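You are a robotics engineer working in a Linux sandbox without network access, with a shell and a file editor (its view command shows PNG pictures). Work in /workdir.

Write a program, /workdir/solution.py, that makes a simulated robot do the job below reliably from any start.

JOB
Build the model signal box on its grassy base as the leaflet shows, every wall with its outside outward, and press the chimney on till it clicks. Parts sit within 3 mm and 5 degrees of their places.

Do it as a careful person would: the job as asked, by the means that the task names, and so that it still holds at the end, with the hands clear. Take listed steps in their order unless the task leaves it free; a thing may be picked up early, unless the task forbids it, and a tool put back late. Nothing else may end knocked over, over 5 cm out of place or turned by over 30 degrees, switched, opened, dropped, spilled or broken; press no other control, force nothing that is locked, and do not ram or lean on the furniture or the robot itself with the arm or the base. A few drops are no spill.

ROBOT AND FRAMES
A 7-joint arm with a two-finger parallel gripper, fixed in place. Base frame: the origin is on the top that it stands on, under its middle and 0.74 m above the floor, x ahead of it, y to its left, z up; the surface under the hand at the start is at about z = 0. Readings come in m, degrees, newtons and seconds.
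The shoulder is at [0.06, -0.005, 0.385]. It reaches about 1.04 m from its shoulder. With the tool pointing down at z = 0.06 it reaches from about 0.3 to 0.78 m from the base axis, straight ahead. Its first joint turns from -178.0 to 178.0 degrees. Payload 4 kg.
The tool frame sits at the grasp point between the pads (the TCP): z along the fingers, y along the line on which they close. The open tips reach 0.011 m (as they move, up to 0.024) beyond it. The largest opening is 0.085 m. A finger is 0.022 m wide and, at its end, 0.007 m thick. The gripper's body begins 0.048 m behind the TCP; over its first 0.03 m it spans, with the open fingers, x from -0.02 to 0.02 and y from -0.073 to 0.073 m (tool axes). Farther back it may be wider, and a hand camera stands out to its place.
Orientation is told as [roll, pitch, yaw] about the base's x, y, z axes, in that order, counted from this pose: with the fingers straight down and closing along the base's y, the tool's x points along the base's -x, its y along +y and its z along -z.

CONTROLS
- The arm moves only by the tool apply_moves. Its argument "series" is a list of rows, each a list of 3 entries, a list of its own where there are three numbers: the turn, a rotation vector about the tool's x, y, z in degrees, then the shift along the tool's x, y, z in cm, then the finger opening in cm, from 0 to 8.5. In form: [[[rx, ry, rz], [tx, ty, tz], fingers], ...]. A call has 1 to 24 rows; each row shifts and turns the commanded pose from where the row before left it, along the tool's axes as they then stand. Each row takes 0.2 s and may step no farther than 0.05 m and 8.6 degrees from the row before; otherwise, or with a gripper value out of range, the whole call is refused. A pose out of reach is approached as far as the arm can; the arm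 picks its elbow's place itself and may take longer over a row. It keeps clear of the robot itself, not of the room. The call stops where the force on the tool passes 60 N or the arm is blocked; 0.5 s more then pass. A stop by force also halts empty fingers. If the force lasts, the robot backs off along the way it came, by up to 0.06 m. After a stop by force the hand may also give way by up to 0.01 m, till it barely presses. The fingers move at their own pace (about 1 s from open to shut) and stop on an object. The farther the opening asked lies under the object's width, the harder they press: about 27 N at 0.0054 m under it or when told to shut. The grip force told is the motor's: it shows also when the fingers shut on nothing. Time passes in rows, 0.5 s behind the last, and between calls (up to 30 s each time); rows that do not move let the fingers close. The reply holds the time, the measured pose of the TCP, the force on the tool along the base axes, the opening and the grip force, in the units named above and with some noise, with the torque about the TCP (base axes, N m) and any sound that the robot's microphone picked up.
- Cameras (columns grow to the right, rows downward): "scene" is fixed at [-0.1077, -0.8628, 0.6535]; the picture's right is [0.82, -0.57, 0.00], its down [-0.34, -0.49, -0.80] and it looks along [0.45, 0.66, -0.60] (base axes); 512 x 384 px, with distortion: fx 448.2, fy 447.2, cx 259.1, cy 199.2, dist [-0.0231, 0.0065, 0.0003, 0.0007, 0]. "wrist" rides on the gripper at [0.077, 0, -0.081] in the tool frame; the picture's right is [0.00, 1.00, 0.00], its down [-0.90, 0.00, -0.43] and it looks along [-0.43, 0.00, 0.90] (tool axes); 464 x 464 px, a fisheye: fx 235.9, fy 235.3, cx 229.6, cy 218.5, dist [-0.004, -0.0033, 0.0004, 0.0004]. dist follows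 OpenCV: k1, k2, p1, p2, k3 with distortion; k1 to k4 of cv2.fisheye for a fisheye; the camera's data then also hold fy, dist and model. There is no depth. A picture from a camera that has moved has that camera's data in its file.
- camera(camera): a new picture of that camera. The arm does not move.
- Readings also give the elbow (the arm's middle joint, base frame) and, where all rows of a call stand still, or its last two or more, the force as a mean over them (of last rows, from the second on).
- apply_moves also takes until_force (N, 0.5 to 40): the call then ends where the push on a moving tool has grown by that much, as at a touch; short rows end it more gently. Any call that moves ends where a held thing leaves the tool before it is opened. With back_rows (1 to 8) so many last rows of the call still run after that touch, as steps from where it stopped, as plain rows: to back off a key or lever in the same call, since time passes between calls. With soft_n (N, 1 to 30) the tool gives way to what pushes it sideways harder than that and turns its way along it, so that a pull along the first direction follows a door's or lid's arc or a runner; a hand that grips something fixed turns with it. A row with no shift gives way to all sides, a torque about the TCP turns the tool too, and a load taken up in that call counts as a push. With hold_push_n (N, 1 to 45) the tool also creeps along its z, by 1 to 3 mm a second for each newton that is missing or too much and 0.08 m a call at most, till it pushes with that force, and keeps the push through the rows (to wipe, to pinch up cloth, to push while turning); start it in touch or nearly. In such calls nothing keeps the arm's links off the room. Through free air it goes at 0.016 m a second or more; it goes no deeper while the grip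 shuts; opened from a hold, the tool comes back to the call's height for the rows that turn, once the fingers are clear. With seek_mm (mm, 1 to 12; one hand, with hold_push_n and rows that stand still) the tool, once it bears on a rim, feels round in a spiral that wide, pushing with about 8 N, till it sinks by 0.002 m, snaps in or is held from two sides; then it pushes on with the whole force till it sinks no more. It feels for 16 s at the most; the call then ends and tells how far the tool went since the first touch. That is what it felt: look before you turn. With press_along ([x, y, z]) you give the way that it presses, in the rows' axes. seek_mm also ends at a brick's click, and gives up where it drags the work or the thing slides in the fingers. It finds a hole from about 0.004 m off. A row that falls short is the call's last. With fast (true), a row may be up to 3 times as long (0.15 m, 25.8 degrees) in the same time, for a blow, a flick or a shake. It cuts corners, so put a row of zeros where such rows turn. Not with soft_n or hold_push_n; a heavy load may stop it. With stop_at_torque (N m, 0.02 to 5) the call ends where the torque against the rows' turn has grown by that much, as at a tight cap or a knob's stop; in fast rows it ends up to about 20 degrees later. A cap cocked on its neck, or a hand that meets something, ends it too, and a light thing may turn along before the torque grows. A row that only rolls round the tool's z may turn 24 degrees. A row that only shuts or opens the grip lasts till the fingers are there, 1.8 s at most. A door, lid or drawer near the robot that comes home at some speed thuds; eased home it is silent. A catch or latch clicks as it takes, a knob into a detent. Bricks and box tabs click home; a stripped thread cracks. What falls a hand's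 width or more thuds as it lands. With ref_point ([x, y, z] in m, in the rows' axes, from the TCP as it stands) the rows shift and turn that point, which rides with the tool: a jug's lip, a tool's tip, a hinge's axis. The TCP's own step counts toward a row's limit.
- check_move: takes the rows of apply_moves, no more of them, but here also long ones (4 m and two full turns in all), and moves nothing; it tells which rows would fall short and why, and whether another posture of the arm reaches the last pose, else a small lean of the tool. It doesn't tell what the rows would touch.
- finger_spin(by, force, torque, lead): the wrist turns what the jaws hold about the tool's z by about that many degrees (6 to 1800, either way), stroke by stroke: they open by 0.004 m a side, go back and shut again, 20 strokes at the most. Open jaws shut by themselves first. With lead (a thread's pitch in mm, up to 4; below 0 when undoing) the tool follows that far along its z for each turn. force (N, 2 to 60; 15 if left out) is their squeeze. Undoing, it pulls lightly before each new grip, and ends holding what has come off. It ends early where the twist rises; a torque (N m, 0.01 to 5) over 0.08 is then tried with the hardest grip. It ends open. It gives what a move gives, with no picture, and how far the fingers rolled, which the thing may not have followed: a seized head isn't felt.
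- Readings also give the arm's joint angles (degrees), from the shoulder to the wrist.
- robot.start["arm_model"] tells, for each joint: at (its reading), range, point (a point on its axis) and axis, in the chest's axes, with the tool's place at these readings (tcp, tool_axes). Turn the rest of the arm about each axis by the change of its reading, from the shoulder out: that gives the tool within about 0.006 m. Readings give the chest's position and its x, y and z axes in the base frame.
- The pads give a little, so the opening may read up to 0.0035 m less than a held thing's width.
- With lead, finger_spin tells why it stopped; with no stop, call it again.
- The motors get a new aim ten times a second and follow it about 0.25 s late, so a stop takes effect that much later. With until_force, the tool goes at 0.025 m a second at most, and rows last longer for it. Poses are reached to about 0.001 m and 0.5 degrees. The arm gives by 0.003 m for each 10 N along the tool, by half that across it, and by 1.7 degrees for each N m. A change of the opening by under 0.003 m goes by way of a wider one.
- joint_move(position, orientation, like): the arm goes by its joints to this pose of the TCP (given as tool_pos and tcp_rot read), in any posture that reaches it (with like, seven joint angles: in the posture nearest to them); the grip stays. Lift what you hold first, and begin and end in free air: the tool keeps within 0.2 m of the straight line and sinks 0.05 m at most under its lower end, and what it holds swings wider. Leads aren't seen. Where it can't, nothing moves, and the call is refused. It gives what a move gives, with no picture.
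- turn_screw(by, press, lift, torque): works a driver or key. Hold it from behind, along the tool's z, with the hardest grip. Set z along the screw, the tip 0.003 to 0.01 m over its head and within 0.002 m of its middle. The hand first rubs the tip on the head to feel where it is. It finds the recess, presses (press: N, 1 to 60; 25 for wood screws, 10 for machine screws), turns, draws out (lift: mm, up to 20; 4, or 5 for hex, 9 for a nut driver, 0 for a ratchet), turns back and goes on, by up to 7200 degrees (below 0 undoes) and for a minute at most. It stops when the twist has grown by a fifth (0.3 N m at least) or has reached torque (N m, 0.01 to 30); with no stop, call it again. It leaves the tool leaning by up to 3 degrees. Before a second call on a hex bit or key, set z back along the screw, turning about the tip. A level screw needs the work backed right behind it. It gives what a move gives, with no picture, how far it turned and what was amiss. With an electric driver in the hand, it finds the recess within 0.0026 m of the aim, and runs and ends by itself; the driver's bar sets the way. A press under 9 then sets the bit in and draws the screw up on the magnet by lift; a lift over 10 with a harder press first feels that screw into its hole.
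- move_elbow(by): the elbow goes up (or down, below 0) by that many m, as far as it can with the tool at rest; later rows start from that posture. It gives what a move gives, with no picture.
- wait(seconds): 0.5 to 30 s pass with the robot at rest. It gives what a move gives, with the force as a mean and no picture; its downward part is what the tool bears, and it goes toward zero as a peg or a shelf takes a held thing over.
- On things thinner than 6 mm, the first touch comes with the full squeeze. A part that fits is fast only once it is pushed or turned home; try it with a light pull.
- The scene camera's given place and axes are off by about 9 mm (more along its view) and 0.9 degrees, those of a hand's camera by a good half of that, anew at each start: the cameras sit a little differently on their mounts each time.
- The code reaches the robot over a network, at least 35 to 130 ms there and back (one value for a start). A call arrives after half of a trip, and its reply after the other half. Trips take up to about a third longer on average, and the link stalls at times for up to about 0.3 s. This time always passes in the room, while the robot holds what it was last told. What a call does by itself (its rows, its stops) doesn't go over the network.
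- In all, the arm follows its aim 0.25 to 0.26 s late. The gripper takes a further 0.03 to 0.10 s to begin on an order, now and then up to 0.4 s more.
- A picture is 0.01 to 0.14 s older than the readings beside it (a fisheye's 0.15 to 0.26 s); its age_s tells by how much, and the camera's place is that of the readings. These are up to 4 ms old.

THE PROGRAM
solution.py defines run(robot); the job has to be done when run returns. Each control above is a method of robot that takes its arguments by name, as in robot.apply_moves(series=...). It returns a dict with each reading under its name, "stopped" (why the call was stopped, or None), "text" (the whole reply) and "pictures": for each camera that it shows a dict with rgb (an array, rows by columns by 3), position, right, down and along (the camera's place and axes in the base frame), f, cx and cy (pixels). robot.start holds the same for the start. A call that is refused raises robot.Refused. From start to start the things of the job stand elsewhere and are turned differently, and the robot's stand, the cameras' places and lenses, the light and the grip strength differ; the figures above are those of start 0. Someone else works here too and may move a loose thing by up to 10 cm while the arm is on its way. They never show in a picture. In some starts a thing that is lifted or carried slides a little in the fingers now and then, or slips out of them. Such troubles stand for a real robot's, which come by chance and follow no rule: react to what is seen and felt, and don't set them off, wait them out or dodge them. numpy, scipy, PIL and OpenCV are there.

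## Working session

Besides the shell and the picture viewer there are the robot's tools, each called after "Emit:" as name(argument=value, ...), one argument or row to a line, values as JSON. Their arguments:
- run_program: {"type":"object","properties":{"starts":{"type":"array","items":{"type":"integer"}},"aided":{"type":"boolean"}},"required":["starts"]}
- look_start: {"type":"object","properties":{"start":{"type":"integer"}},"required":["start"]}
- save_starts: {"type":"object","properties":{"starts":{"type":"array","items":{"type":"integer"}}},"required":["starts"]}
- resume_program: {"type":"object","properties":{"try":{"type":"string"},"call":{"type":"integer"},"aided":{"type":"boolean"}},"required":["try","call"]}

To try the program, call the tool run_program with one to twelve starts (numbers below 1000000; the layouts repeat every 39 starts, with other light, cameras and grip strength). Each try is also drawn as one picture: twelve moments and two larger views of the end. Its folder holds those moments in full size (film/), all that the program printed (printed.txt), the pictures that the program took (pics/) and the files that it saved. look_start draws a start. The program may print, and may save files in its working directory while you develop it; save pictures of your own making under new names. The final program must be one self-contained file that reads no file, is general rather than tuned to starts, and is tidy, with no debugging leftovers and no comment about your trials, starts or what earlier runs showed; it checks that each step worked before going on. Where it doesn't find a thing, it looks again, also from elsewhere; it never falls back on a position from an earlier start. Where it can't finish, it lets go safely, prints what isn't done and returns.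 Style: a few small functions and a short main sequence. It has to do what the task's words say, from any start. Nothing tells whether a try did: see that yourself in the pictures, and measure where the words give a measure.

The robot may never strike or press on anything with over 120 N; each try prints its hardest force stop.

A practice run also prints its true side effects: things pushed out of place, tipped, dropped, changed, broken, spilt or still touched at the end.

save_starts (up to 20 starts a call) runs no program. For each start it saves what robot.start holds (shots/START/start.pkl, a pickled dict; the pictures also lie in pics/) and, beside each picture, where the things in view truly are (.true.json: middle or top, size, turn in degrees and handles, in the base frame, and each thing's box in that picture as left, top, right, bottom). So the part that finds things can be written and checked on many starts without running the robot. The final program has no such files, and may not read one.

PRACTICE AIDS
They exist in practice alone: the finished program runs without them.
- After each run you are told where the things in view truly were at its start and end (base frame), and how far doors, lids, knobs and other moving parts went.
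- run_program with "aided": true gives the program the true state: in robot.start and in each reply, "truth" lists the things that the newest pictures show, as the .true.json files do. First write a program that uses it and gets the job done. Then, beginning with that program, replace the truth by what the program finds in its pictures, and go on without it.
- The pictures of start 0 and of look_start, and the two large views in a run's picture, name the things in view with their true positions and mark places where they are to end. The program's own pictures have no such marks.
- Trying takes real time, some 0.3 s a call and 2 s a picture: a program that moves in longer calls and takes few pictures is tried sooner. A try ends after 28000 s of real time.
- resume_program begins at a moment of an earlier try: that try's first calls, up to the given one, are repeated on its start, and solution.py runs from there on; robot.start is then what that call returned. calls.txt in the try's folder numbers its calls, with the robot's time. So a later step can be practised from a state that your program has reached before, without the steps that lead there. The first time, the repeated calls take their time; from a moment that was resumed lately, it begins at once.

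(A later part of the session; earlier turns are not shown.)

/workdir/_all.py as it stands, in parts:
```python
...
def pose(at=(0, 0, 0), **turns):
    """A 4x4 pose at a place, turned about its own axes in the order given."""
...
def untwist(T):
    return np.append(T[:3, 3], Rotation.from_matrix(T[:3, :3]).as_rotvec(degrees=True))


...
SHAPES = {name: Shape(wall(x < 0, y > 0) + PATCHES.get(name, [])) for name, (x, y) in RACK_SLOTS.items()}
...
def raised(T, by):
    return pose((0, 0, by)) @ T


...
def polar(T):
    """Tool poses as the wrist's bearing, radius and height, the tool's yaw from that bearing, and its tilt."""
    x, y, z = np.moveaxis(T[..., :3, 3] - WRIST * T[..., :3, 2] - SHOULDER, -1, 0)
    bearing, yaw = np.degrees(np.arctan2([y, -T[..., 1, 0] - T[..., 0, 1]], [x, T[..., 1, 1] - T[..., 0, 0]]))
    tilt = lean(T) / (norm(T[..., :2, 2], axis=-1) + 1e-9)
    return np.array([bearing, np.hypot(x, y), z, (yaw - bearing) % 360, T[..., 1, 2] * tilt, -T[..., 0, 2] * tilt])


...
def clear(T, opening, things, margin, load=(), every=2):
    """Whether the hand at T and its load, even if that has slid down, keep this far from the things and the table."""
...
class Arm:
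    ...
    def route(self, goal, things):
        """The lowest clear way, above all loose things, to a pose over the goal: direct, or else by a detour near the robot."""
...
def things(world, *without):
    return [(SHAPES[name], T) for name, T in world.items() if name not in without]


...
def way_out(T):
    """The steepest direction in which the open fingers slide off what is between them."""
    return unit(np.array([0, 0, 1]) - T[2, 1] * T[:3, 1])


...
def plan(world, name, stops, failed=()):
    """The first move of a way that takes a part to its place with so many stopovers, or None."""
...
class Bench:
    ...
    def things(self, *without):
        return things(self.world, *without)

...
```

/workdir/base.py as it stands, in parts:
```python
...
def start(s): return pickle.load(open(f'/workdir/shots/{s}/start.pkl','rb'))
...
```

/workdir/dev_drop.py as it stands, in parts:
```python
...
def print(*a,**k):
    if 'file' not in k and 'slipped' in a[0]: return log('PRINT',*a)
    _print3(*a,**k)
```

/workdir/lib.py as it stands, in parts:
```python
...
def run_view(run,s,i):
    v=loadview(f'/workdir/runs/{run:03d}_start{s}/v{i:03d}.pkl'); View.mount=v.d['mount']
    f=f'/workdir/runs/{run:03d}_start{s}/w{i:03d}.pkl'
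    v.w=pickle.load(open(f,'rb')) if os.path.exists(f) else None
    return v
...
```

```bash
cd /workdir && cat src/30_view.py src/32_colour.py src/35_edges.py src/37_find.py
```

```text
# ---------------------------------------------------------------- pictures

class View:
    """A picture of the hand camera. Its place is the tool's place times the mount, which all views share."""
    mount = np.eye(4)

    def __init__(self, picture, tool, opening, load=()):
        self.rgb, self.tool = picture['rgb'], tool
        self.carried = [(hand(opening), tool), *((shape, tool @ T) for shape, T in load)]
        self.focal = np.array([picture['f'], picture['fy']])
        self.centre = np.array([picture['cx'], picture['cy']])
        self.bend = np.r_[picture['dist'][::-1], 1]

    @property
    def camera(self):
        return self.tool @ View.mount

    def lens(self, points):
        """Pixels of points that are given in the camera's frame."""
        off = np.hypot(points[..., 0], points[..., 1]) + 1e-6
        angle = np.arctan2(off, points[..., 2])
        return points[..., :2] * (angle * np.polyval(self.bend, angle ** 2) / off)[..., None] * self.focal + self.centre

    def project(self, points):
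        return self.lens(moved(inv(self.camera), points))

    def rays(self, pixels):
        """Directions, in the base frame, in which these pixels look."""
        flat = (pixels - self.centre) / self.focal
        angle = bent = norm(flat, axis=-1, keepdims=True) + 1e-9
        for _ in range(3):
            angle = bent / np.polyval(self.bend, angle ** 2)
        return np.concatenate([flat / bent * np.sin(angle), np.cos(angle)], -1) @ self.camera[:3, :3].T

    def shows(self, pixels):
        """Which pixels lie in the picture and in its lit circle."""
        size = np.array(self.rgb.shape[1::-1])
        return ((pixels > 2) & (pixels < size - 3)).all(-1) & (norm(pixels - self.centre, axis=-1) < 1.02 * self.focal[0])

    def trace(self, pixels, things):
        """Depth, colour and face normal of what these pixels should show of the things, the hand and the table."""
        eye, rays = self.camera[:3, 3], self.rays(pixels)
        depth = eye[2] / np.maximum(-rays[:, 2], 1e-3)
        colour, normal = np.zeros(len(rays), int), np.tile([0., 0, 1], (len(rays), 1))
        for shape, T in [*things, *self.carried]:
            offset = moved(T, shape.middle[None])[0] - eye
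            near = np.flatnonzero((rays @ offset > np.sqrt(max(offset @ offset - shape.radius ** 2, 0)))
                                  | (norm(offset) < shape.radius))
            if len(near):
                d, face = shape.cast(moved(inv(T), eye[None])[0], rays[near] @ T[:3, :3])
                hit = d < depth[near]
                near, face = near[hit], face[hit]
                depth[near], colour[near], normal[near] = d[hit], shape.colours[face], shape.planes[face, :3] @ T[:3, :3].T
        return depth, colour, normal


TONES = np.array([[1 / 3, 1, 0], [1 / 3, -1, -1], [1 / 3, 0, 1]])


def likelihood(tones, colour):
    *numbers, light, hue = COLOURS[COLOUR_NAMES[colour]]
    root = np.linalg.cholesky(np.outer(numbers[3:], numbers[3:]) + np.diag([light, hue, hue]) ** 2)
    off = np.float32(inv(root)) @ np.float32(tones - numbers[:3]).T
    return np.maximum(-3.5 * np.log1p((off ** 2).sum(0) / 4) - np.log(np.diag(root)).sum(), -1)


def lattice(low, high, step):
    return np.stack(np.meshgrid(*(np.arange(a, b, step) for a, b in zip(low, high))), -1).astype(np.float32)


class Evidence:
    """How much better the pixels of a view fit a shape's colours than they fit the things that are known."""

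    def __init__(self, view, shape, things, around=None):
        self.view, self.shape, self.things = view, shape, things
        size = np.array(view.rgb.shape[1::-1])
        self.low, high = np.zeros(2), size
        if around is not None:
            pixels = view.project(around)
            self.low, high = np.clip(pixels.min(0), 0, size - 8).round(), np.clip(pixels.max(0), 8, size)
        self.step = max(1, np.sqrt(np.prod(high - self.low)) / 230)
        self.pixels = lattice(self.low, high, self.step)
        flat, grid = self.pixels.reshape(-1, 2), self.pixels.shape[:2]
        self.rays = view.rays(flat)
        self.depth, colour, normal = view.trace(flat, things)
        self.points = view.camera[:3, 3] + self.rays * self.depth[:, None]
        rgb = cv2.remap(cv2.GaussianBlur(view.rgb.astype(np.float32), (0, 0), .4 * self.step), self.pixels, None, cv2.INTER_LINEAR)
        self.tones = tones = np.log(rgb.reshape(-1, 3) / self.white(things) + .05) @ TONES

        def near(mask, width):
            return cv2.dilate(np.uint8(mask).reshape(grid), np.ones((width, width))).ravel() > 0

        fits = np.array([likelihood(tones, k) for k in range(len(COLOURS))])
        doubt = np.array([np.where(near(colour == k, 3), 0, 4.) for k in range(len(COLOURS))])
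        doubt[BLACK, near((normal[:, 2] < .5) & (colour != HAND), 5)] *= .25
        gain = np.clip(fits - (fits - doubt).max(0), -3, 4 * ~near((colour == PAPER) | (colour == HAND), 5))
        blurred = np.array([cv2.dilate(g.reshape(grid), np.ones((3, 3))).ravel() - 4.5 for g in gain])
        self.gain = np.float32(np.maximum(gain, blurred) * view.shows(flat) * (fits.max(0) > -1) * (self.points[:, 0] > -80))

    def white(self, things):
        """The table top's colour in this picture: the commonest greyish hue where bare table should be."""
        view = self.view
        pixels = lattice((0, 0), view.rgb.shape[1::-1], 8).reshape(-1, 2)
        depth, colour, _ = view.trace(pixels, things)
        bare = (colour == 0) & view.shows(pixels)
        points = (view.camera[:3, 3] + view.rays(pixels) * depth[:, None])[bare]
        rgb = cv2.blur(view.rgb, (3, 3))[tuple(pixels[bare].astype(int).T[::-1])] + 1.
        hue = (np.log(rgb) @ TONES)[:, 1:]
        alike = norm(hue[:, None] - hue[::5], axis=2) < .025
        votes = np.where(norm(points, axis=1) < 550, 1, .1) * (norm(hue - (.06, -.14), axis=1) < .12) @ alike
        return np.median(rgb[alike[:, votes.argmax()]], 0)

    def rough(self, poses, count):
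        """The gain of many poses at once, from some points on the shape's faces."""
        every = int(len(self.shape.points) / count) + 1
        face, area = self.shape.face[::every], self.shape.area[::every] * every
        seen = (inv(self.view.camera) @ poses).astype(np.float32)
        points = moved(seen, self.shape.points[::every].astype(np.float32))
        far = norm(points, axis=2)
        height = inv(seen)[:, :, 3] @ self.shape.planes[face].T
        x, y = np.moveaxis(((self.view.lens(points) - self.low) / self.step + .5).astype(int), 2, 0)
        rows, columns = self.pixels.shape[:2]
        inside = (x >= 0) & (x < columns) & (y >= 0) & (y < rows)
        at = (y * columns + x) * inside
        weight = area * np.maximum(height, 0) / far ** 3 * (inside & (far < self.depth[at] + 8))
        return (self.gain[self.shape.colours[face], at] * weight).sum(1) * self.view.focal.prod()

    def covered(self, T):
        """The pixels that would show the shape in this pose, and its faces there."""
        pixels = self.view.project(moved(T, self.shape.corners))
        flat = self.pixels.reshape(-1, 2)
        at = np.flatnonzero(((flat > pixels.min(0) - 8) & (flat < pixels.max(0) + 8)).all(1) & self.view.shows(flat))
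        depth, face = self.shape.cast(moved(inv(T), self.view.camera[None, :3, 3])[0], self.rays[at] @ T[:3, :3])
        hit = depth < self.depth[at] + 3
        return at[hit], face[hit]

    def exact(self, T):
        """The gain of one pose and the number of pixels that show it."""
        at, face = self.covered(T)
        return np.array([self.gain[self.shape.colours[face], at].sum(), len(at)]) * self.step ** 2

    def likeness(self, T):
        """How well the hues follow the pattern on a wall's broad faces, and the weight of that. A plain face gets a quarter."""
        at, face = self.covered(T)
        broad = np.abs(self.shape.planes[face, 1]) > .9
        drawn, seen = np.array(list(COLOURS.values()))[self.shape.colours[face[broad]], 2], self.tones[at[broad], 2]
        return np.corrcoef(drawn, seen)[0, 1] if len(set(drawn)) > 1 and seen.std() else .25, broad.sum() + 1

    def spots(self, count):
        """Places on the table or on known things where much of the shape's colour lies."""
        width = self.shape.radius * self.view.focal[0] / self.view.camera[2, 3] / self.step / 2.5
        gain = self.gain[np.unique(self.shape.colours)].max(0).clip(0) * (norm(self.points, axis=1) < 1000)
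        gain = cv2.GaussianBlur(gain.reshape(self.pixels.shape[:2]) ** 2, (0, 0), width)
        peaks = np.flatnonzero((gain == cv2.dilate(gain, np.ones((7, 7)))) & (gain > .3))
        return self.points[peaks[np.argsort(-gain.flat[peaks])[:count]]]


def climb(evidence, poses, play, rounds):
    """Improves poses by trial and error, each by itself, within a play along and about the base's axes.
    Each round is (how many of the best to keep, trials for each, share of the play). Gives them best first."""
    random, middle = np.random.default_rng(len(poses)), evidence[0].shape.middle
    for keep, trials, share in rounds:
        poses = poses[:keep, None]
        steps = random.normal(size=(len(poses), trials, 6)) * play * share * (np.arange(trials) > 0)[:, None]
        nudges = twist(steps.reshape(-1, 6)).reshape(-1, trials, 4, 4)
        centres = moved(poses, middle[None])
        nudges[..., :3, 3] += (centres - centres @ np.swapaxes(nudges[..., :3, :3], -1, -2))[:, :, 0]
        tried = nudges @ poses
        gain = sum(e.rough(tried.reshape(-1, 4, 4), 100 / share ** .8) for e in evidence).reshape(-1, trials)
        poses = tried[np.arange(len(tried)), gain.argmax(1)][np.argsort(-gain.max(1))]
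    return poses


@functools.cache
def rests(name):
    """The ways in which a thing may lie, with its middle over the origin; upright comes first."""
    shape, ways = SHAPES[name], []
    for x, y in (0, 0), (90, 0), (-90, 0), (0, 90), (0, -90), (180, 0):
        T = pose(x=x, y=y) @ pose(-shape.middle)
        corners = moved(T, shape.corners)
        foot = corners[corners[:, 2] < corners[:, 2].min() + 1.2]
        if not ways or (shape.radius < 75 and np.ptp(foot[:, :2], axis=0).min() > .25 * np.ptp(corners[:, 2])):
            ways.append(pose((0, 0, -foot[:, 2].min())) @ T)
    return ways


@functools.cache
def lies(name):
    """The rests of a thing, and for a wall also the ways in which it may lean on something."""
    leaning = [pose(z=turn, x=slope) @ pose(z=-turn) @ way for way in rests(name)[1:] if name in RACK_SLOTS
               for turn in range(0, 360, 90) for slope in (20, 45, 75)]
    return rests(name) + [pose((0, 0, -moved(T, SHAPES[name].corners)[:, 2].min())) @ T for T in leaning]


def edge_marks(view, shape, T, things, reach):
    """Points on a thing's visible edges, the pixels where the picture has them, the ways across, and which were found."""
    eye = view.camera[:3, 3]
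    points, along, f, g = shape.edges
    facing = shape.planes @ inv(T) @ np.r_[eye, 1] > 0
    sharp = (shape.planes[f, :3] * shape.planes[g, :3]).sum(1) < .88
    keep = np.flatnonzero(((facing[f] != facing[g]) | (facing[f] & sharp)) & view.shows(view.project(moved(T, points))))
    keep = keep[::len(keep) // 500 + 1]
    points, pixels = points[keep], view.project(moved(T, points[keep]))
    along = view.project(moved(T, points + along[keep])) - pixels
    across = unit(along[:, ::-1]) * (1, -1)
    probes = pixels + across * np.array([-1.8, -.5, .5, 1.8])[:, None, None]
    depth, colour, normal = view.trace(probes.reshape(-1, 2), [(shape, T), *things])
    looks = np.c_[colour, normal].reshape(4, -1, 4)
    change = norm(np.diff(looks, axis=0), axis=2) > .5
    keep = (change[1] & ~change[0] & ~change[2] & (norm(along, axis=1) > .15) & (looks[:, :, 0] != HAND).all(0)
            & (depth.reshape(4, -1)[1:3].min(0) > norm(moved(T, points) - eye, axis=1) - 4))
    points, pixels, across, along = points[keep], pixels[keep], across[keep], unit(along[keep])
    if not keep.any():
        return points, pixels, across, keep[keep]
    steps = np.arange(-reach - 1, reach + 1.1, .5)
    grid = (pixels[:, None] + across[:, None] * steps[:, None]).astype(np.float32)
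    image = view.rgb.astype(np.float32)
    profile = sum(cv2.remap(image, grid + np.float32(s * along[:, None]), None, cv2.INTER_CUBIC) for s in (-1.5, 0, 1.5)) / 3
    slope = norm(profile[:, 2:] - profile[:, :-2], axis=2)
    steps = steps[2:-2]
    best = (slope[:, 1:-1] * np.exp(-(steps / reach) ** 2 / 3)).argmax(1)
    rows = np.arange(len(best))
    a, b, c = (slope[rows, best + i] for i in range(3))
    found = (b >= np.maximum(a, c)) & (b > .06 * (profile[rows, best + 2].mean(1) + 15))
    offset = steps[best] + np.clip((a - c) / (a - 2 * b + c - 1e-6), -1, 1) / 4
    return points, pixels + across * offset[:, None], across, found


def align(shape, placed, count, views, things, reaches):
    """Lays a thing's edges on those in the pictures. Its pose is a function of some numbers that are about 1 at most.
    Gives the pose and the share of its edges that were found in place."""
    def misses(v):
        T = placed(v)
        return np.concatenate([((view.project(moved(T, points[found])) - pixels[found]) * across[found]).sum(1)
                               for view, (points, pixels, across, found) in zip(views, marks)])

    v = np.zeros(count)
    for reach in reaches:
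        marks = [edge_marks(view, shape, placed(v), things, reach) for view in views]
        for _ in range(4):
            miss = misses(v)
            slopes = np.stack([misses(v + step) - miss for step in np.eye(count) / 100], 1) * 100
            weighted = slopes.T / (1 + (4 * miss / reach) ** 2)
            v -= np.linalg.solve(weighted @ slopes + np.eye(count), weighted @ miss + v)
    return placed(v), (np.abs(misses(v)) < .7).sum() / (sum(len(mark[0]) for mark in marks) + 10)


def fit_edges(shape, T, views, things, play, reaches=(3, 2, 1.5, 1.5)):
    """Refines a pose. The play says how far it may be off, along and about the thing's own axes."""
    centre = pose(shape.middle)
    return align(shape, lambda v: T @ centre @ twist(v * play) @ inv(centre), 6, views, things, reaches)


def calibrate(shape, T, views, things):
    """Sets the camera's mount so that several views agree on the pose of a thing that lies level."""
    mount = View.mount

    def placed(v):
        View.mount = mount @ twist(v[:6] * (5, 5, 5, .5, .5, .5))
        return T @ pose((5 * v[6], 5 * v[7], 0), z=2 * v[8])

    return align(shape, placed, 9, views, things, (16, 14, 12, 9, 7, 5, 3, 2, 1.5, 1.5))


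# ---------------------------------------------------------------- finding things

Sighting = collections.namedtuple('Sighting', 'pose merit colours edges')


def convincing(sighting):
    return sighting.colours > .7 and sighting.edges > .4


def evidence_near(name, T, views, things, margin=10):
    shape = SHAPES[name]
    ball = (shape.radius + margin) * unit(np.array(list(itertools.product((-1, 0, 1), repeat=3))))
    return [Evidence(view, shape, things, moved(T, shape.middle + ball)) for view in views]


def sunk(shape, T, things):
    """The share of a thing that would lie inside the table or other things."""
    points = moved(T, (shape.points - 1.5 * shape.planes[shape.face, :3])[::len(shape.points) // 200 + 1])
    return np.any([points[:, 2] < 0, *(other.distance(moved(inv(P), points)) < 0 for other, P in things)], 0).mean()


def sighting(T, edges, evidence, trust=1.):
    """A pose with its merit, its gain for each pixel and the share of its edges that were found, less what is sunk."""
    gain, area = sum(e.exact(T) for e in evidence)
    edges *= np.clip(1.1 - 2 * sunk(evidence[0].shape, T, evidence[0].things), 0, 1)
    return Sighting(T, trust * gain * edges ** 2, gain / (area + 20), edges)


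def rested(shape, T, things):
    """The pose in which a thing that is about at T comes to rest on the table or on other things."""
    points = moved(T, np.vstack([shape.points[shape.planes[shape.face, :3] @ T[2, :3] < -.5], shape.corners]))
    centre, support = moved(T, shape.centre[None])[0], np.zeros(len(points))
    eye = centre + (0, 0, 2000)
    rays = unit(points - eye)
    for other, P in things:
        if norm((moved(P, other.middle[None])[0] - centre)[:2]) < other.radius + shape.radius:
            top = eye[2] + rays[:, 2] * other.cast(moved(inv(P), eye[None])[0], rays @ P[:3, :3])[0]
            support = np.where((top > support) & (top < points[:, 2] + 4), top, support)
    x, y, _ = (points - centre).T
    rise, *tilt = linprog([1, 0, 0], np.c_[x * 0 - 1, -y, x], points[:, 2] - support,
                          bounds=[(None, None), (-.2, .2), (-.2, .2)]).x
    return twist([*(centre + (0, 0, rise)), *np.degrees(tilt), 0]) @ pose(-centre) @ T


def slide(shape, T, views, things, reaches=(3, 2, 1.5), play=2):
    """Refines a pose by shifting it level and turning it about the vertical."""
    middle = moved(T, shape.middle[None])[0]
    return align(shape, lambda v: pose(middle + (play * v[0], play * v[1], 0), z=3 * v[2]) @ pose(-middle) @ T,
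                 3, views, things, reaches)


def judged(T, evidence, things):
    """The better of two fits near T: one that is free, and one that rests on what is under it and is trusted more."""
    shape, views = evidence[0].shape, [e.view for e in evidence]
    free = sighting(*fit_edges(shape, T, views, things, np.array((2, 2, 2, 3, 3, 3))), evidence, .55)
    T = free.pose
    for _ in range(2):
        T, edges = slide(shape, rested(shape, T, things), views, things)
    return max(free, sighting(T, edges, evidence), key=lambda s: s.merit)


def settle_big(T, evidence, things):
    """The best sighting near T of a big thing that lies flat on the table."""
    shape, views = evidence[0].shape, [e.view for e in evidence]
    T = pose((*T[:2, 3], 0), z=np.degrees(np.arctan2(T[1, 0], T[0, 0])))
    fits = [slide(shape, T @ pose((x, 0, 0)), views, things, (14, 12, 10, 8, 5, 3, 2), 8) for x in (0, -25, 25)]
    return sighting(*max(fits, key=lambda fit: fit[1]), evidence)


def courses(T, view):
    """Which way the upright joints on a brick wall's outside open, from -1 to 1; 0 if it is not in sight."""
    x, z = np.meshgrid(np.arange(-34, 34, .5), np.arange(6, 50, .25))
    points = moved(T, np.stack([x, 0 * x - 2.5, z], -1))
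    face = cv2.remap(np.log(view.rgb[..., 1] + np.float32(5)), np.float32(view.project(points)), None, cv2.INTER_CUBIC)
    joints = np.minimum(np.abs(face - cv2.blur(face, (13, 1))), .2).mean(1, keepdims=True)
    if unit(points.mean((0, 1)) - view.camera[:3, 3]) @ T[:3, 1] < .3 or not joints.any():
        return 0
    return np.corrcoef(np.gradient(np.median(face, 1)), (joints - cv2.blur(joints, (1, 25))).ravel())[0, 1]


def flips(name, T):
    """The four poses in which a wall fills the same room."""
    middle = pose(SHAPES[name].middle)
    return [T @ middle @ turn @ inv(middle) for turn in (pose(), pose(x=180), pose(y=180), pose(z=180))]


def oriented(name, T, was, views, things):
    """The flip of a wall whose looks fit, else the one least turned from how it was."""
    def merit(T):
        bricks = max((courses(T, view) for view in views), key=abs) * {'plain short wall': .3, 'plain long wall': -.3}.get(name, 0)
        likeness, weights = zip(*(e.likeness(T) for e in evidence))
        colours = sighting(T, 1, evidence).colours * (.3 if PLACES[name][0] == 'floor' else 1)
        return colours + 2 * np.average(likeness, weights=weights) + bricks - apart(T, was)[1] / 1200

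    evidence = evidence_near(name, T, views, things)
    return max(flips(name, T), key=merit)


def settle_wall(name, T, views, things):
    """The best sighting of a wall that stands in a slot, where it may have slid along or leant over.
    Its colours lead the way, since courses of bricks look like its edges."""
    shape, evidence = SHAPES[name], evidence_near(name, T, views, things, 20)
    along, foot = unit(np.cross(T[:3, 1], (0, 0, 1))), moved(T, shape.middle[None])[0]
    foot[2] = moved(T, shape.corners)[:, 2].min()
    shifts, turns = np.array([2 * along + (0, 0, .1), along + (0, 0, 1)]) @ T[:3, :3]
    play = np.abs(np.r_[shifts + (0, .7, 0), turns]) + .05
    motions = [np.r_[along, 0, 0, 0], np.r_[0, 0, 0, along], np.r_[T[:3, 1] / 3, 0, 0, 0]]
    found = []
    for count in 1, 2, 3:
        fit = T
        for step, motion in itertools.product((2.5, 1, .5), motions[:count]):
            fit = max(pose(foot) @ twist(np.outer(range(-6, 7), step * motion)) @ pose(-foot) @ fit,
                      key=lambda T: sum(e.exact(T)[0] for e in evidence))
        found.append(sighting(*fit_edges(shape, fit, views, things, play, (2.5, 2, 1.5, 1.5)), evidence))
    return max(found, key=lambda s: s.colours + 3 * s.edges)


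def settle(name, T, views, things, play=6):
    """The sighting that fits these views best, among the poses near T and their look-alikes."""
    shape, evidence = SHAPES[name], evidence_near(name, T, views, things, 3 * play)
    low = max(moved(T, shape.corners)[:, 2].min(), 0)
    ground = pose((*moved(T, shape.middle[None])[0, :2], low))
    along = T[:3, np.argmax(np.ptp(shape.corners, axis=0) * (np.abs(T[2, :3]) < .7))]
    yaw = np.degrees(np.arctan2(along[1], along[0]))
    poses, slopes = (np.array([ground @ pose(z=yaw + turn) @ way for way in ways(name) for turn in range(0, 360, 90)])
                     for ways in (rests, lies))
    tops = [moved(rested(shape, pose((0, 0, z)) @ poses[-1], things), shape.corners)[:, 2].min() for z in (0, 12)]
    heights = {*np.round(tops), *([0, 6] if low < 10 else [])}
    tilt = min(6, 200 / shape.radius)
    rounds = [(96, 30, 1), (25, 30, .7), (12, 30, .7), (12, 30, .5), (8, 30, .5), (8, 30, .3), (5, 30, .3), (4, 30, .2), (3, 30, .1)]
    level = climb(evidence, np.vstack([pose((0, 0, z - low)) @ poses for z in heights]), np.array([play, play, 0, 0, 0, 2 * tilt]), rounds)
    leaning = climb(evidence, np.vstack([[T], slopes]), np.array([play, play, 5, tilt, tilt, 2 * tilt]), rounds)
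    best = max((judged(T, evidence, things) for T in [*level, *leaning]), key=lambda s: s.merit)
    twin = judged(best.pose @ pose(shape.middle, z=180) @ pose(-shape.middle), evidence, things)
    return twin if twin.colours > best.colours and twin.edges > .8 * best.edges else best


def search(name, views, things, shunned=()):
    """The best sighting of a thing anywhere in these views, away from the shunned places, or None."""
    shape = SHAPES[name]
    evidence = [Evidence(view, shape, things) for view in views]
    spots = [spot for e in evidence for spot in e.spots(5)]
    turns = np.array([pose(z=yaw) @ way for way in lies(name) for yaw in range(0, 360, 30)])
    play = np.array([1, 1, 0, 0, 0, 0]) * (8 + shape.radius / 4) + (0, 0, 0, 0, 0, 15)
    rough = []
    while spots:
        same = norm(np.subtract(spots, spots[0]), axis=1) < 15 + shape.radius / 2
        poses = np.vstack([pose(spot) @ turns for spot in np.array(spots)[same]])
        rounds = [(3000, 1, 1), (300, 6, 1), (40, 12, 1), (20, 16, .6), (10, 20, .4), (6, 30, .25), (4, 30, .15), (3, 30, .08), (2, 30, .04)]
        T = climb(evidence, poses, play, rounds)[0]
        if all(norm(moved(T, shape.middle[None]) - point) > 18 for point in shunned):
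            rough.append((sum(e.exact(T)[0] for e in evidence), T))
        spots = list(np.array(spots)[~same])
    found = []
    for gain, T in sorted(rough, key=lambda pair: -pair[0])[:5]:
        if gain > 0 and not (found and convincing(found[-1]) and found[-1].edges > .55):
            found.append(settle(name, T, views, things) if shape.radius < 120 else settle_big(T, evidence, things))
    return max(found, key=lambda s: s.merit * s.edges, default=None)


def room_corner(views, things):
    """Where the walls of the room meet: the corner of the quadrant that holds the most table and the least wall."""
    steps, gain = np.arange(-1000, 1500, 10), 0
    for view in views:
        e = Evidence(view, SHAPES['room'], things)
        x, y, z = e.points.T
        gain += np.histogram2d(x, y, [steps, steps], weights=e.gain[PAPER] * (z < 1))[0]
    return pose((*steps[list(np.unravel_index(gain.cumsum(0).cumsum(1).argmin(), gain.shape))] + 10, 0))
```

```bash
cd /workdir && cat lib.py lg.sh && ./lg.sh 028 54 "build_in chimney" 60 | cut -c1-260
```

```text
import os; os.environ['OMP_NUM_THREADS']='1'; os.environ['OPENBLAS_NUM_THREADS']='1'
import glob,pickle,time,sys,json,re
exec(compile(''.join(open(f).read() for f in sorted(glob.glob('/workdir/src/*.py'))),'/workdir/_all.py','exec'))
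open('/workdir/_all.py','w').write(''.join(open(f).read() for f in sorted(glob.glob('/workdir/src/*.py'))))
from base import load,save,grid,cat,bright,rot_of,camR,start,truth
np.set_printoptions(suppress=True,linewidth=200,precision=2)
cv2.setNumThreads(1)
def wire(view,things,im=None,z=2,col=(0,255,255)):
    im=bright(cv2.resize(view.rgb,None,fx=z,fy=z,interpolation=cv2.INTER_CUBIC)) if im is None else im
    for S,T in things:
        eye=moved(inv(T),view.camera[None,:3,3])[0]; P,tan,f,g=S.edges; up=S.planes[:,:3]@eye+S.planes[:,3]>0
        keep=(up[f]!=up[g])|(up[f]&((S.planes[f,:3]*S.planes[g,:3]).sum(1)<0.88)); P=P[keep]
        if not len(P): continue
        P=P[S.cast(eye,unit(P-eye))[0]>norm(P-eye,axis=1)-0.3]
        for u in (view.project(moved(T,P))+.5)*z-.5:
            if np.abs(u).max()<5000: cv2.circle(im,tuple(np.round(u).astype(int)),0 if z<3 else 1,col,-1)
    return im
def loadview(f):
    d=load(f); p=dict(d['picture']); p['rgb']=cv2.imdecode(p['png'],1)
    v=View(p,d['tool'],d['opening'],[(SHAPES[k],T) for k,T in d.get('load',[])]); v.d=d
    return v
TRUE_NAMES={'grassy kit base':'base','windowed long brick wall':'windowed wall','plain long brick wall':'plain long wall','plain short brick wall':'plain short wall','cabin floor':'floor','round stove':'stove','slate roof':'roof','brick staircase':'staircase','brick chimney':'chimney','signal box leaflet':'leaflet'}
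def true_world(things):
    w={}
    for t in things:
        n=TRUE_NAMES.get(t['name'],t['name'])
        if n not in SHAPES: continue
        w[n]=pose(np.array(t['centre'])*1000,z=t['yaw'])@pose(-SHAPES[n].middle)
    return w
def crop(view,shape,T,n=300,things=None,pad=10):
    uv=view.project(moved(T,shape.corners)); lo,hi=uv.min(0)-pad,uv.max(0)+pad; z=n/(hi-lo).max(); mid=(lo+hi)/2
    A=np.array([[z,0,n/2-z*mid[0]],[0,z,n/2-z*mid[1]]]); im=bright(cv2.warpAffine(view.rgb,A,(n,n),flags=cv2.INTER_CUBIC))
    for S,T in things if things is not None else [(shape,T)]:
        eye=moved(inv(T),view.camera[None,:3,3])[0]; P,tan,f,g=S.edges; up=S.planes[:,:3]@eye+S.planes[:,3]>0
        keep=(up[f]!=up[g])|(up[f]&((S.planes[f,:3]*S.planes[g,:3]).sum(1)<0.88)); P=P[keep]
        if not len(P): continue
        P=P[S.cast(eye,unit(P-eye))[0]>norm(P-eye,axis=1)-0.3]
        for u in view.project(moved(T,P))@A[:,:2].T+A[:,2]:
            if np.abs(u).max()<5000: cv2.circle(im,tuple(np.round(u).astype(int)),1 if z>4 else 0,(0,255,255),-1)
    return im
log=lambda *a:None
def true_of(v,name):
    for t in v.d['truth'] or []:
        if TRUE_NAMES.get(t['name'],t['name'])==name: return t
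def run_view(run,s,i):
    v=loadview(f'/workdir/runs/{run:03d}_start{s}/v{i:03d}.pkl'); View.mount=v.d['mount']
    f=f'/workdir/runs/{run:03d}_start{s}/w{i:03d}.pkl'
    v.w=pickle.load(open(f,'rb')) if os.path.exists(f) else None
    return v
def label(im,t): cv2.putText(im,t,(4,14),0,.45,(255,255,0),1); return im
def sub(f,a,b):
    s=open(f).read(); assert s.count(a)==1,(f,a,s.count(a)); open(f,'w').write(s.replace(a,b))
#!/bin/bash
# lg.sh RUN START FROMPATTERN [N]
sed -n "/$3/,\$p" runs/$1_start$2/log.txt | grep -v "slide \(leaf\|rack\|roof\|board\|lock\|lever\|chim\|stove\|stair\)\|recover ->\|press ->\|PRINT" | sed -e 's/  */ /g' -e 's/\(\.[0-9]\)[0-9]/\1/g' | awk '/ lower -> /{printf "%s ", $NF; next} {print}' | cut -c1-175 | head -${4:-30}
[1839 v298] ===== 14 build_in chimney time 3569.7 cpu 1096
[1843 v299] settle chimney -> S(c2.2 e0.5 [ 446.0 -72.0 0. 0. -0. -178.3])
[1843 v299] plan chimney 0 -> Move(grasp [ 3.6 0. 29.8 0. 180. 0. ] w16 o28 r28 lean 0/0 goal [332.6 -13.3 149.0 -0.2 0.0 173.0])
[1847 v300] judged -> S(c2.6 e0.5 [446.1 -71.8 0. -0. -0. 89.9 ])
[1851 v300] pick chimney -> None
[1853 v300] HEARD thud
[1853 v300] SABOTAGE chimney [371. -30. 208.]
[1854 v300] put chimney True TROUBLE it has slipped
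[1874 v306] slide base -> ([304.4 32.7 0. -0. -0. -96.7], 0.7)
[1874 v306] search chimney -> S(c2.6 e0.7 [413.7 13.5 6.9 11.0 87.2 -11.4])
[1881 v308] settle chimney -> S(c2.8 e0.7 [414.7 12.9 6.9 117.5 -14.1 122.1])
[1881 v308] plan chimney 0 -> None
[1881 v308] plan chimney 1 -> None
[1881 v308] plan chimney 2 -> Move(grasp [ 20.6 0. 14.4 0. -84. 0. ] w16 o28 r28 lean 8/6 goal [ 340. -422.5 8. 69.2 -69.2 69.2])
[1885 v309] judged -> S(c2.8 e0.7 [414.6 13.0 6.9 117.3 -14.4 121.9])
[1895 v309] pick chimney -> None
-0.1 [1909 v309] put chimney False -> None
[1913 v310] settle chimney -> S(c3.0 e0.5 [ 339.5 -422.6 6.9 66.6 68.2 -69.2])
[1913 v310] plan chimney 0 -> None
[1913 v310] plan chimney 1 -> Move(grasp [ 19.7 0. 31.3 -0. -126. -0. ] w16 o28 r28 lean 34/54 goal [ 220. -480. 0. 0. 0. 90.])
[1917 v311] judged -> S(c2.9 e0.5 [ 339.7 -422.4 6.9 68.1 -67.3 70.8])
[1922 v311] pick chimney -> None
-0.0 [1937 v311] put chimney False -> None
[1941 v312] settle chimney -> S(c2.9 e0.5 [ 220.4 -479.9 0. -0. -0. -91.3])
[1941 v312] plan chimney 0 -> Move(grasp [ -0. 0. 29.8 180. 0. 0. ] w16 o28 r28 lean 0/0 goal [332.6 -13.3 149.0 -0.0 -0.1 -6.9])
[1945 v313] judged -> S(c2.9 e0.6 [ 220.4 -480.0 0. -0. -0. -91.1 ])
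[1950 v313] pick chimney -> None
8.3 1.6 8.4 8.3 8.6 8.4 8.5 8.4 8.7 8.7 8.7 8.6 [2101 v314] put chimney True TROUBLE it does not go in
[2121 v320] slide base -> ([304.2 33.0 0. -0. -0. -96.7], 0.7)
[2121 v320] redirected chimney -> Move(grasp [ -0.1 -0. 29.5 -180. -0. -0.3] w16 o28 r28 lean 0/0 goal [ 540. -200. 0. 0. 0. 0.])
1.8 [2137 v320] put chimney False -> None
[2145 v322] settle chimney -> S(c2.8 e0.5 [ 540.9 -200.2 0. -0. 0. 179.6])
[2145 v322] plan chimney 0 -> Move(grasp [ -0. 0. 26.9 0. 180. 0. ] w16 o28 r28 lean 0/0 goal [333.2 -13.2 149.0 -0.2 0.0 173.4])
[2149 v323] judged -> S(c2.7 e0.6 [ 541.0 -200.4 0. -0. 0. 178.7])
[2154 v323] pick chimney -> None
6.9 6.8 7.0 7.0 6.8 6.9 7.0 7.1 6.9 7.1 6.7 7.0 [2252 v324] put chimney True TROUBLE it does not go in
[2272 v330] slide base -> ([304.1 32.3 0. -0. -0. -96.9], 0.7)
[2272 v330] redirected chimney -> Move(grasp [ 0.0 0. 26.6 -0. -179.9 -0. ] w16 o28 r28 lean 0/0 goal [ 540. -200. 0. 0. 0. 0.])
1.9 [2289 v330] put chimney False -> None
[2296 v332] settle chimney -> S(c3.0 e0.6 [ 540.6 -199.3 0. -0. 0. -91.5])
[2296 v332] plan chimney 0 -> Move(grasp [ -0. 0. 29.8 180. 0. 0. ] w16 o28 r28 lean 0/0 goal [334.2 -13.2 149.0 -0.0 -0.1 -6.2])
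[2300 v333] judged -> S(c3.1 e0.6 [ 540.5 -199.2 -0. -0. 0. -91.9])
[2308 v333] pick chimney -> None
7.0 -0.1 6.6 6.7 6.6 6.8 7.0 6.8 6.7 6.8 6.8 6.8 [2427 v334] put chimney True TROUBLE it does not go in
[2447 v340] slide base -> ([304.3 32.6 0. -0. -0. -96.7], 0.6)
[2447 v340] redirected chimney -> Move(grasp [ -0.3 -0. 29.3 180. 0. -0.1] w16 o28 r28 lean 0/0 goal [ 540. -200. 0. 0. 0. 0.])
3.6 [2458 v340] put chimney False -> None
[2466 v342] settle chimney -> S(c2.5 e0.5 [ 539.7 -200.5 0. -0. 0. -89.4])
[2466 v342] plan chimney 0 -> Move(grasp [ 8.7 0. 29.3 -179.0 -0. 18.8] w16 o23 r28 lean 12/12 goal [334.4 -13.3 149.0 -0.0 -0.1 -6.2])
[2470 v343] judged -> S(c2.7 e0.5 [ 539.6 -200.2 0. 0. 0. 179.9 ])
[2475 v343] pick chimney -> None
6.9 -0.4 6.9 6.9 7.0 7.0 6.8 6.9 6.8 6.9 6.9 6.8 [2589 v344] put chimney True TROUBLE it does not go in
[2591 v344] HEARD thud
[2592 v344] ===== end time 4530.2 cpu 1131
```

```bash
cd /workdir && ./lg.sh 028 69 "build_in chimney" 60 | cut -c1-260
```

```text
[1565 v253] ===== 14 build_in chimney time 3070.2 cpu 936
[1569 v254] settle chimney -> S(c2.0 e0.5 [ 258.5 -558.2 -0. 0. 0. -109.2])
[1569 v254] plan chimney 0 -> Move(grasp [ -0. 0. 35.6 180. 0. 0. ] w16 o28 r28 lean 0/0 goal [ 341.2 -185.8 149.0 -0.0 0.0 -92.2])
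[1573 v255] judged -> S(c2.4 e0.5 [ 258.3 -558.3 0. -0. -0. -112.5])
[1580 v255] pick chimney -> None
[1582 v255] HEARD thud
[1582 v255] SABOTAGE chimney [ 352. -326. 209.]
[1583 v255] put chimney True TROUBLE it has slipped
[1603 v261] slide base -> ([ 309.5 -142.4 0. -0. -0. -92.4], 0.7)
[1603 v261] search chimney -> S(c2.2 e0.8 [ 350. -390.7 12.9 74.8 54.8 57.0])
[1611 v263] settle chimney -> S(c2.5 e0.6 [ 349.6 -391.1 12.9 115.7 -17.2 120.2])
[1611 v263] plan chimney 0 -> None
[1611 v263] plan chimney 1 -> Move(grasp [ 21.8 0. 27.5 -0. -132. -0. ] w16 o28 r28 lean 40/48 goal [580. 160. 0. 0. 0. 180.])
[1615 v264] judged -> S(c2.2 e0.5 [ 349.6 -391.0 12.9 115.6 -17.4 120.1])
[1619 v264] pick chimney -> None
0.6 [1632 v264] put chimney False -> None
[1636 v265] settle chimney -> S(c2.4 e0.3 [580.3 159.9 0. -0. -0. 179.8 ])
[1640 v266] settle chimney -> S(c2.3 e0.5 [580.5 159.8 0. 0. 0. 89.8])
[1640 v266] plan chimney 0 -> Move(grasp [ -0. 0. 26.9 180. 0. 0. ] w16 o28 r28 lean 0/0 goal [ 341.2 -185.8 149.0 -0.0 0.0 -2.2])
[1640 v266] pick chimney TROUBLE there is no clear way
[1661 v272] slide base -> ([ 309.2 -142.5 0. -0. -0. -92.5], 0.7)
[1669 v274] settle chimney -> S(c2.5 e0.6 [ 580.4 160.3 0. 0. 0. -179.0])
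[1669 v274] plan chimney 0 -> Move(grasp [ -0. 0. 26.9 0. 180. 0. ] w16 o23 r28 lean 0/0 goal [ 341.2 -185.8 149.0 0.0 0.0 177.7])
[1669 v274] pick chimney TROUBLE there is no clear way
[1689 v280] slide base -> ([ 309.6 -142.3 0. -0. -0. -92.5], 0.7)
[1697 v282] settle chimney -> S(c2.5 e0.5 [580.9 160.2 0. 0. -0. 2.1])
[1697 v282] plan chimney 0 -> Move(grasp [ -2.6 0. 30.6 0. 156. 0. ] w16 o28 r28 lean 24/24 goal [ 341.2 -185.8 149.0 0.0 0.0 87.7])
[1697 v282] pick chimney TROUBLE there is no clear way
[1717 v288] slide base -> ([ 309.1 -142.1 0. -0. -0. -92.4], 0.6)
[1724 v290] settle chimney -> S(c2.2 e0.5 [580.3 160.8 0. -0. -0. -88.1])
[1724 v290] plan chimney 0 -> Move(grasp [ -0. 0. 26.9 0. 180. 0. ] w16 o23 r28 lean 0/0 goal [ 341.2 -185.8 149.0 0.0 0.0 177.7])
[1724 v290] pick chimney TROUBLE there is no clear way
[1724 v290] GIVEN UP chimney dev cap
[1725 v290] ===== end time 3329.5 cpu 967
```

```bash
cd /workdir && cat > t.py <<'EOF'
from lib import *
v=run_view(28,69,266); w=v.d['world']
for k in ('leaflet','room','chimney','base'): print(k,untwist(w[k]))
print('tool',untwist(v.tool),polar(v.tool))
m=plan(w,'chimney',0); print(untwist(m.grasp))
tool=m.start@m.grasp; goal=pose(way_out(tool)*45)@tool; print(polar(goal))
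class A(Arm):
    def __init__(s): pass
    def allows(s,p): print('allows?',len(p)); return True
a=A(); a.aim=v.tool; a.width=85; a.opening=28.; a.load=[]
for k in w:
    print(k, clear(v.tool,85,[(SHAPES[k],w[k])],4), clear(v.tool,28,[(SHAPES[k],w[k])],4), clear(raised(goal,50),85,[(SHAPES[k],w[k])],-4),clear(raised(goal,50),28,[(SHAPES[k],w[k])],-4))
try: print(len(a.route(goal,things(w))))
except Trouble as e: print(e)
EOF
python t.py; grep -n "^163[6-9]\|^164[01]" runs/028_start69/replies.txt | cut -c1-300 | head
```

```text
leaflet [ 570.21 -119.95    0.      0.      0.    -89.73]
room [650. 590.   0.   0.   0.   0.]
chimney [580. 160.   0.   0.   0. 180.]
base [ 309.85 -141.75    0.     -0.     -0.    -92.4 ]
tool [560.8  168.3   79.3  119.75  78.72 -17.51] [ 37.72 580.18 -62.38 208.92 -37.25  -8.35]
[ -0.     0.    26.95   0.   180.     0.  ]
[ 17.1  544.06  -3.55 252.9   -0.     0.  ]
stand True True True True
room True True False True
base True True True True
leaflet True True True True
rack True True True True
board True True True True
staircase True True True True
locking frame True True True True
plain short wall True True True True
plain long wall True True True True
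brick door wall True True True True
windowed wall True True True True
floor True True True True
stove True True True True
lever frame True True True True
boarded door wall True True True True
long boarded wall True True True True
short glazed wall True True True True
long glazed wall True True True True
roof True True True True
chimney True True True True
there is no clear way
1636:1636 camera {'camera': 'wrist'} -> taken
1637:1637 check_move {'series': (17, [-50.53, 162.96, -44.39], 8.5)} -> every row is in reach
1638:1638 apply_moves {'series': (19, [-50.53, 162.96, -44.39], 8.5)} -> time: 3202.4 | tool_pos: [0.5614, 0.1685, 0.1157] | tcp_rot: [24.8, -30.0, -120.1] | ft_force: [0.4, -0.5, 0.2] | mean force: [0.48, -0.13, 0.16] | torque: [0.01, 0.04, -0.03] | gripper_width: 0.0853 | gripper_force: 0.2 | join
1639:1639 apply_moves {'series': (5, [18.1, -13.25, 28.41], 8.5), 'until_force': 7} -> time: 3204.8 | tool_pos: [0.5608, 0.1683, 0.0793] | tcp_rot: [24.8, -30.0, -120.1] | ft_force: [-0.6, -0.1, 0.1] | mean force: [0.01, -0.2, -0.11] | torque: [0.02, -0.01, 0.02] | gripper_width: 0.0853 | gripper_fo
1640:1640 camera {'camera': 'wrist'} -> taken
1641:1641 apply_moves {'series': (6, [0.0, 0.0, 0.0], 2.8)} -> time: 3209.8 | tool_pos: [0.5608, 0.1683, 0.0793] | tcp_rot: [24.8, -30.0, -120.1] | ft_force: [-0.4, 0.2, -1.2] | mean force: [-0.1, -0.01, 0.16] | torque: [0.03, -0.01, 0.02] | gripper_width: 0.0284 | gripper_force: 0.1 | joint angles:
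```

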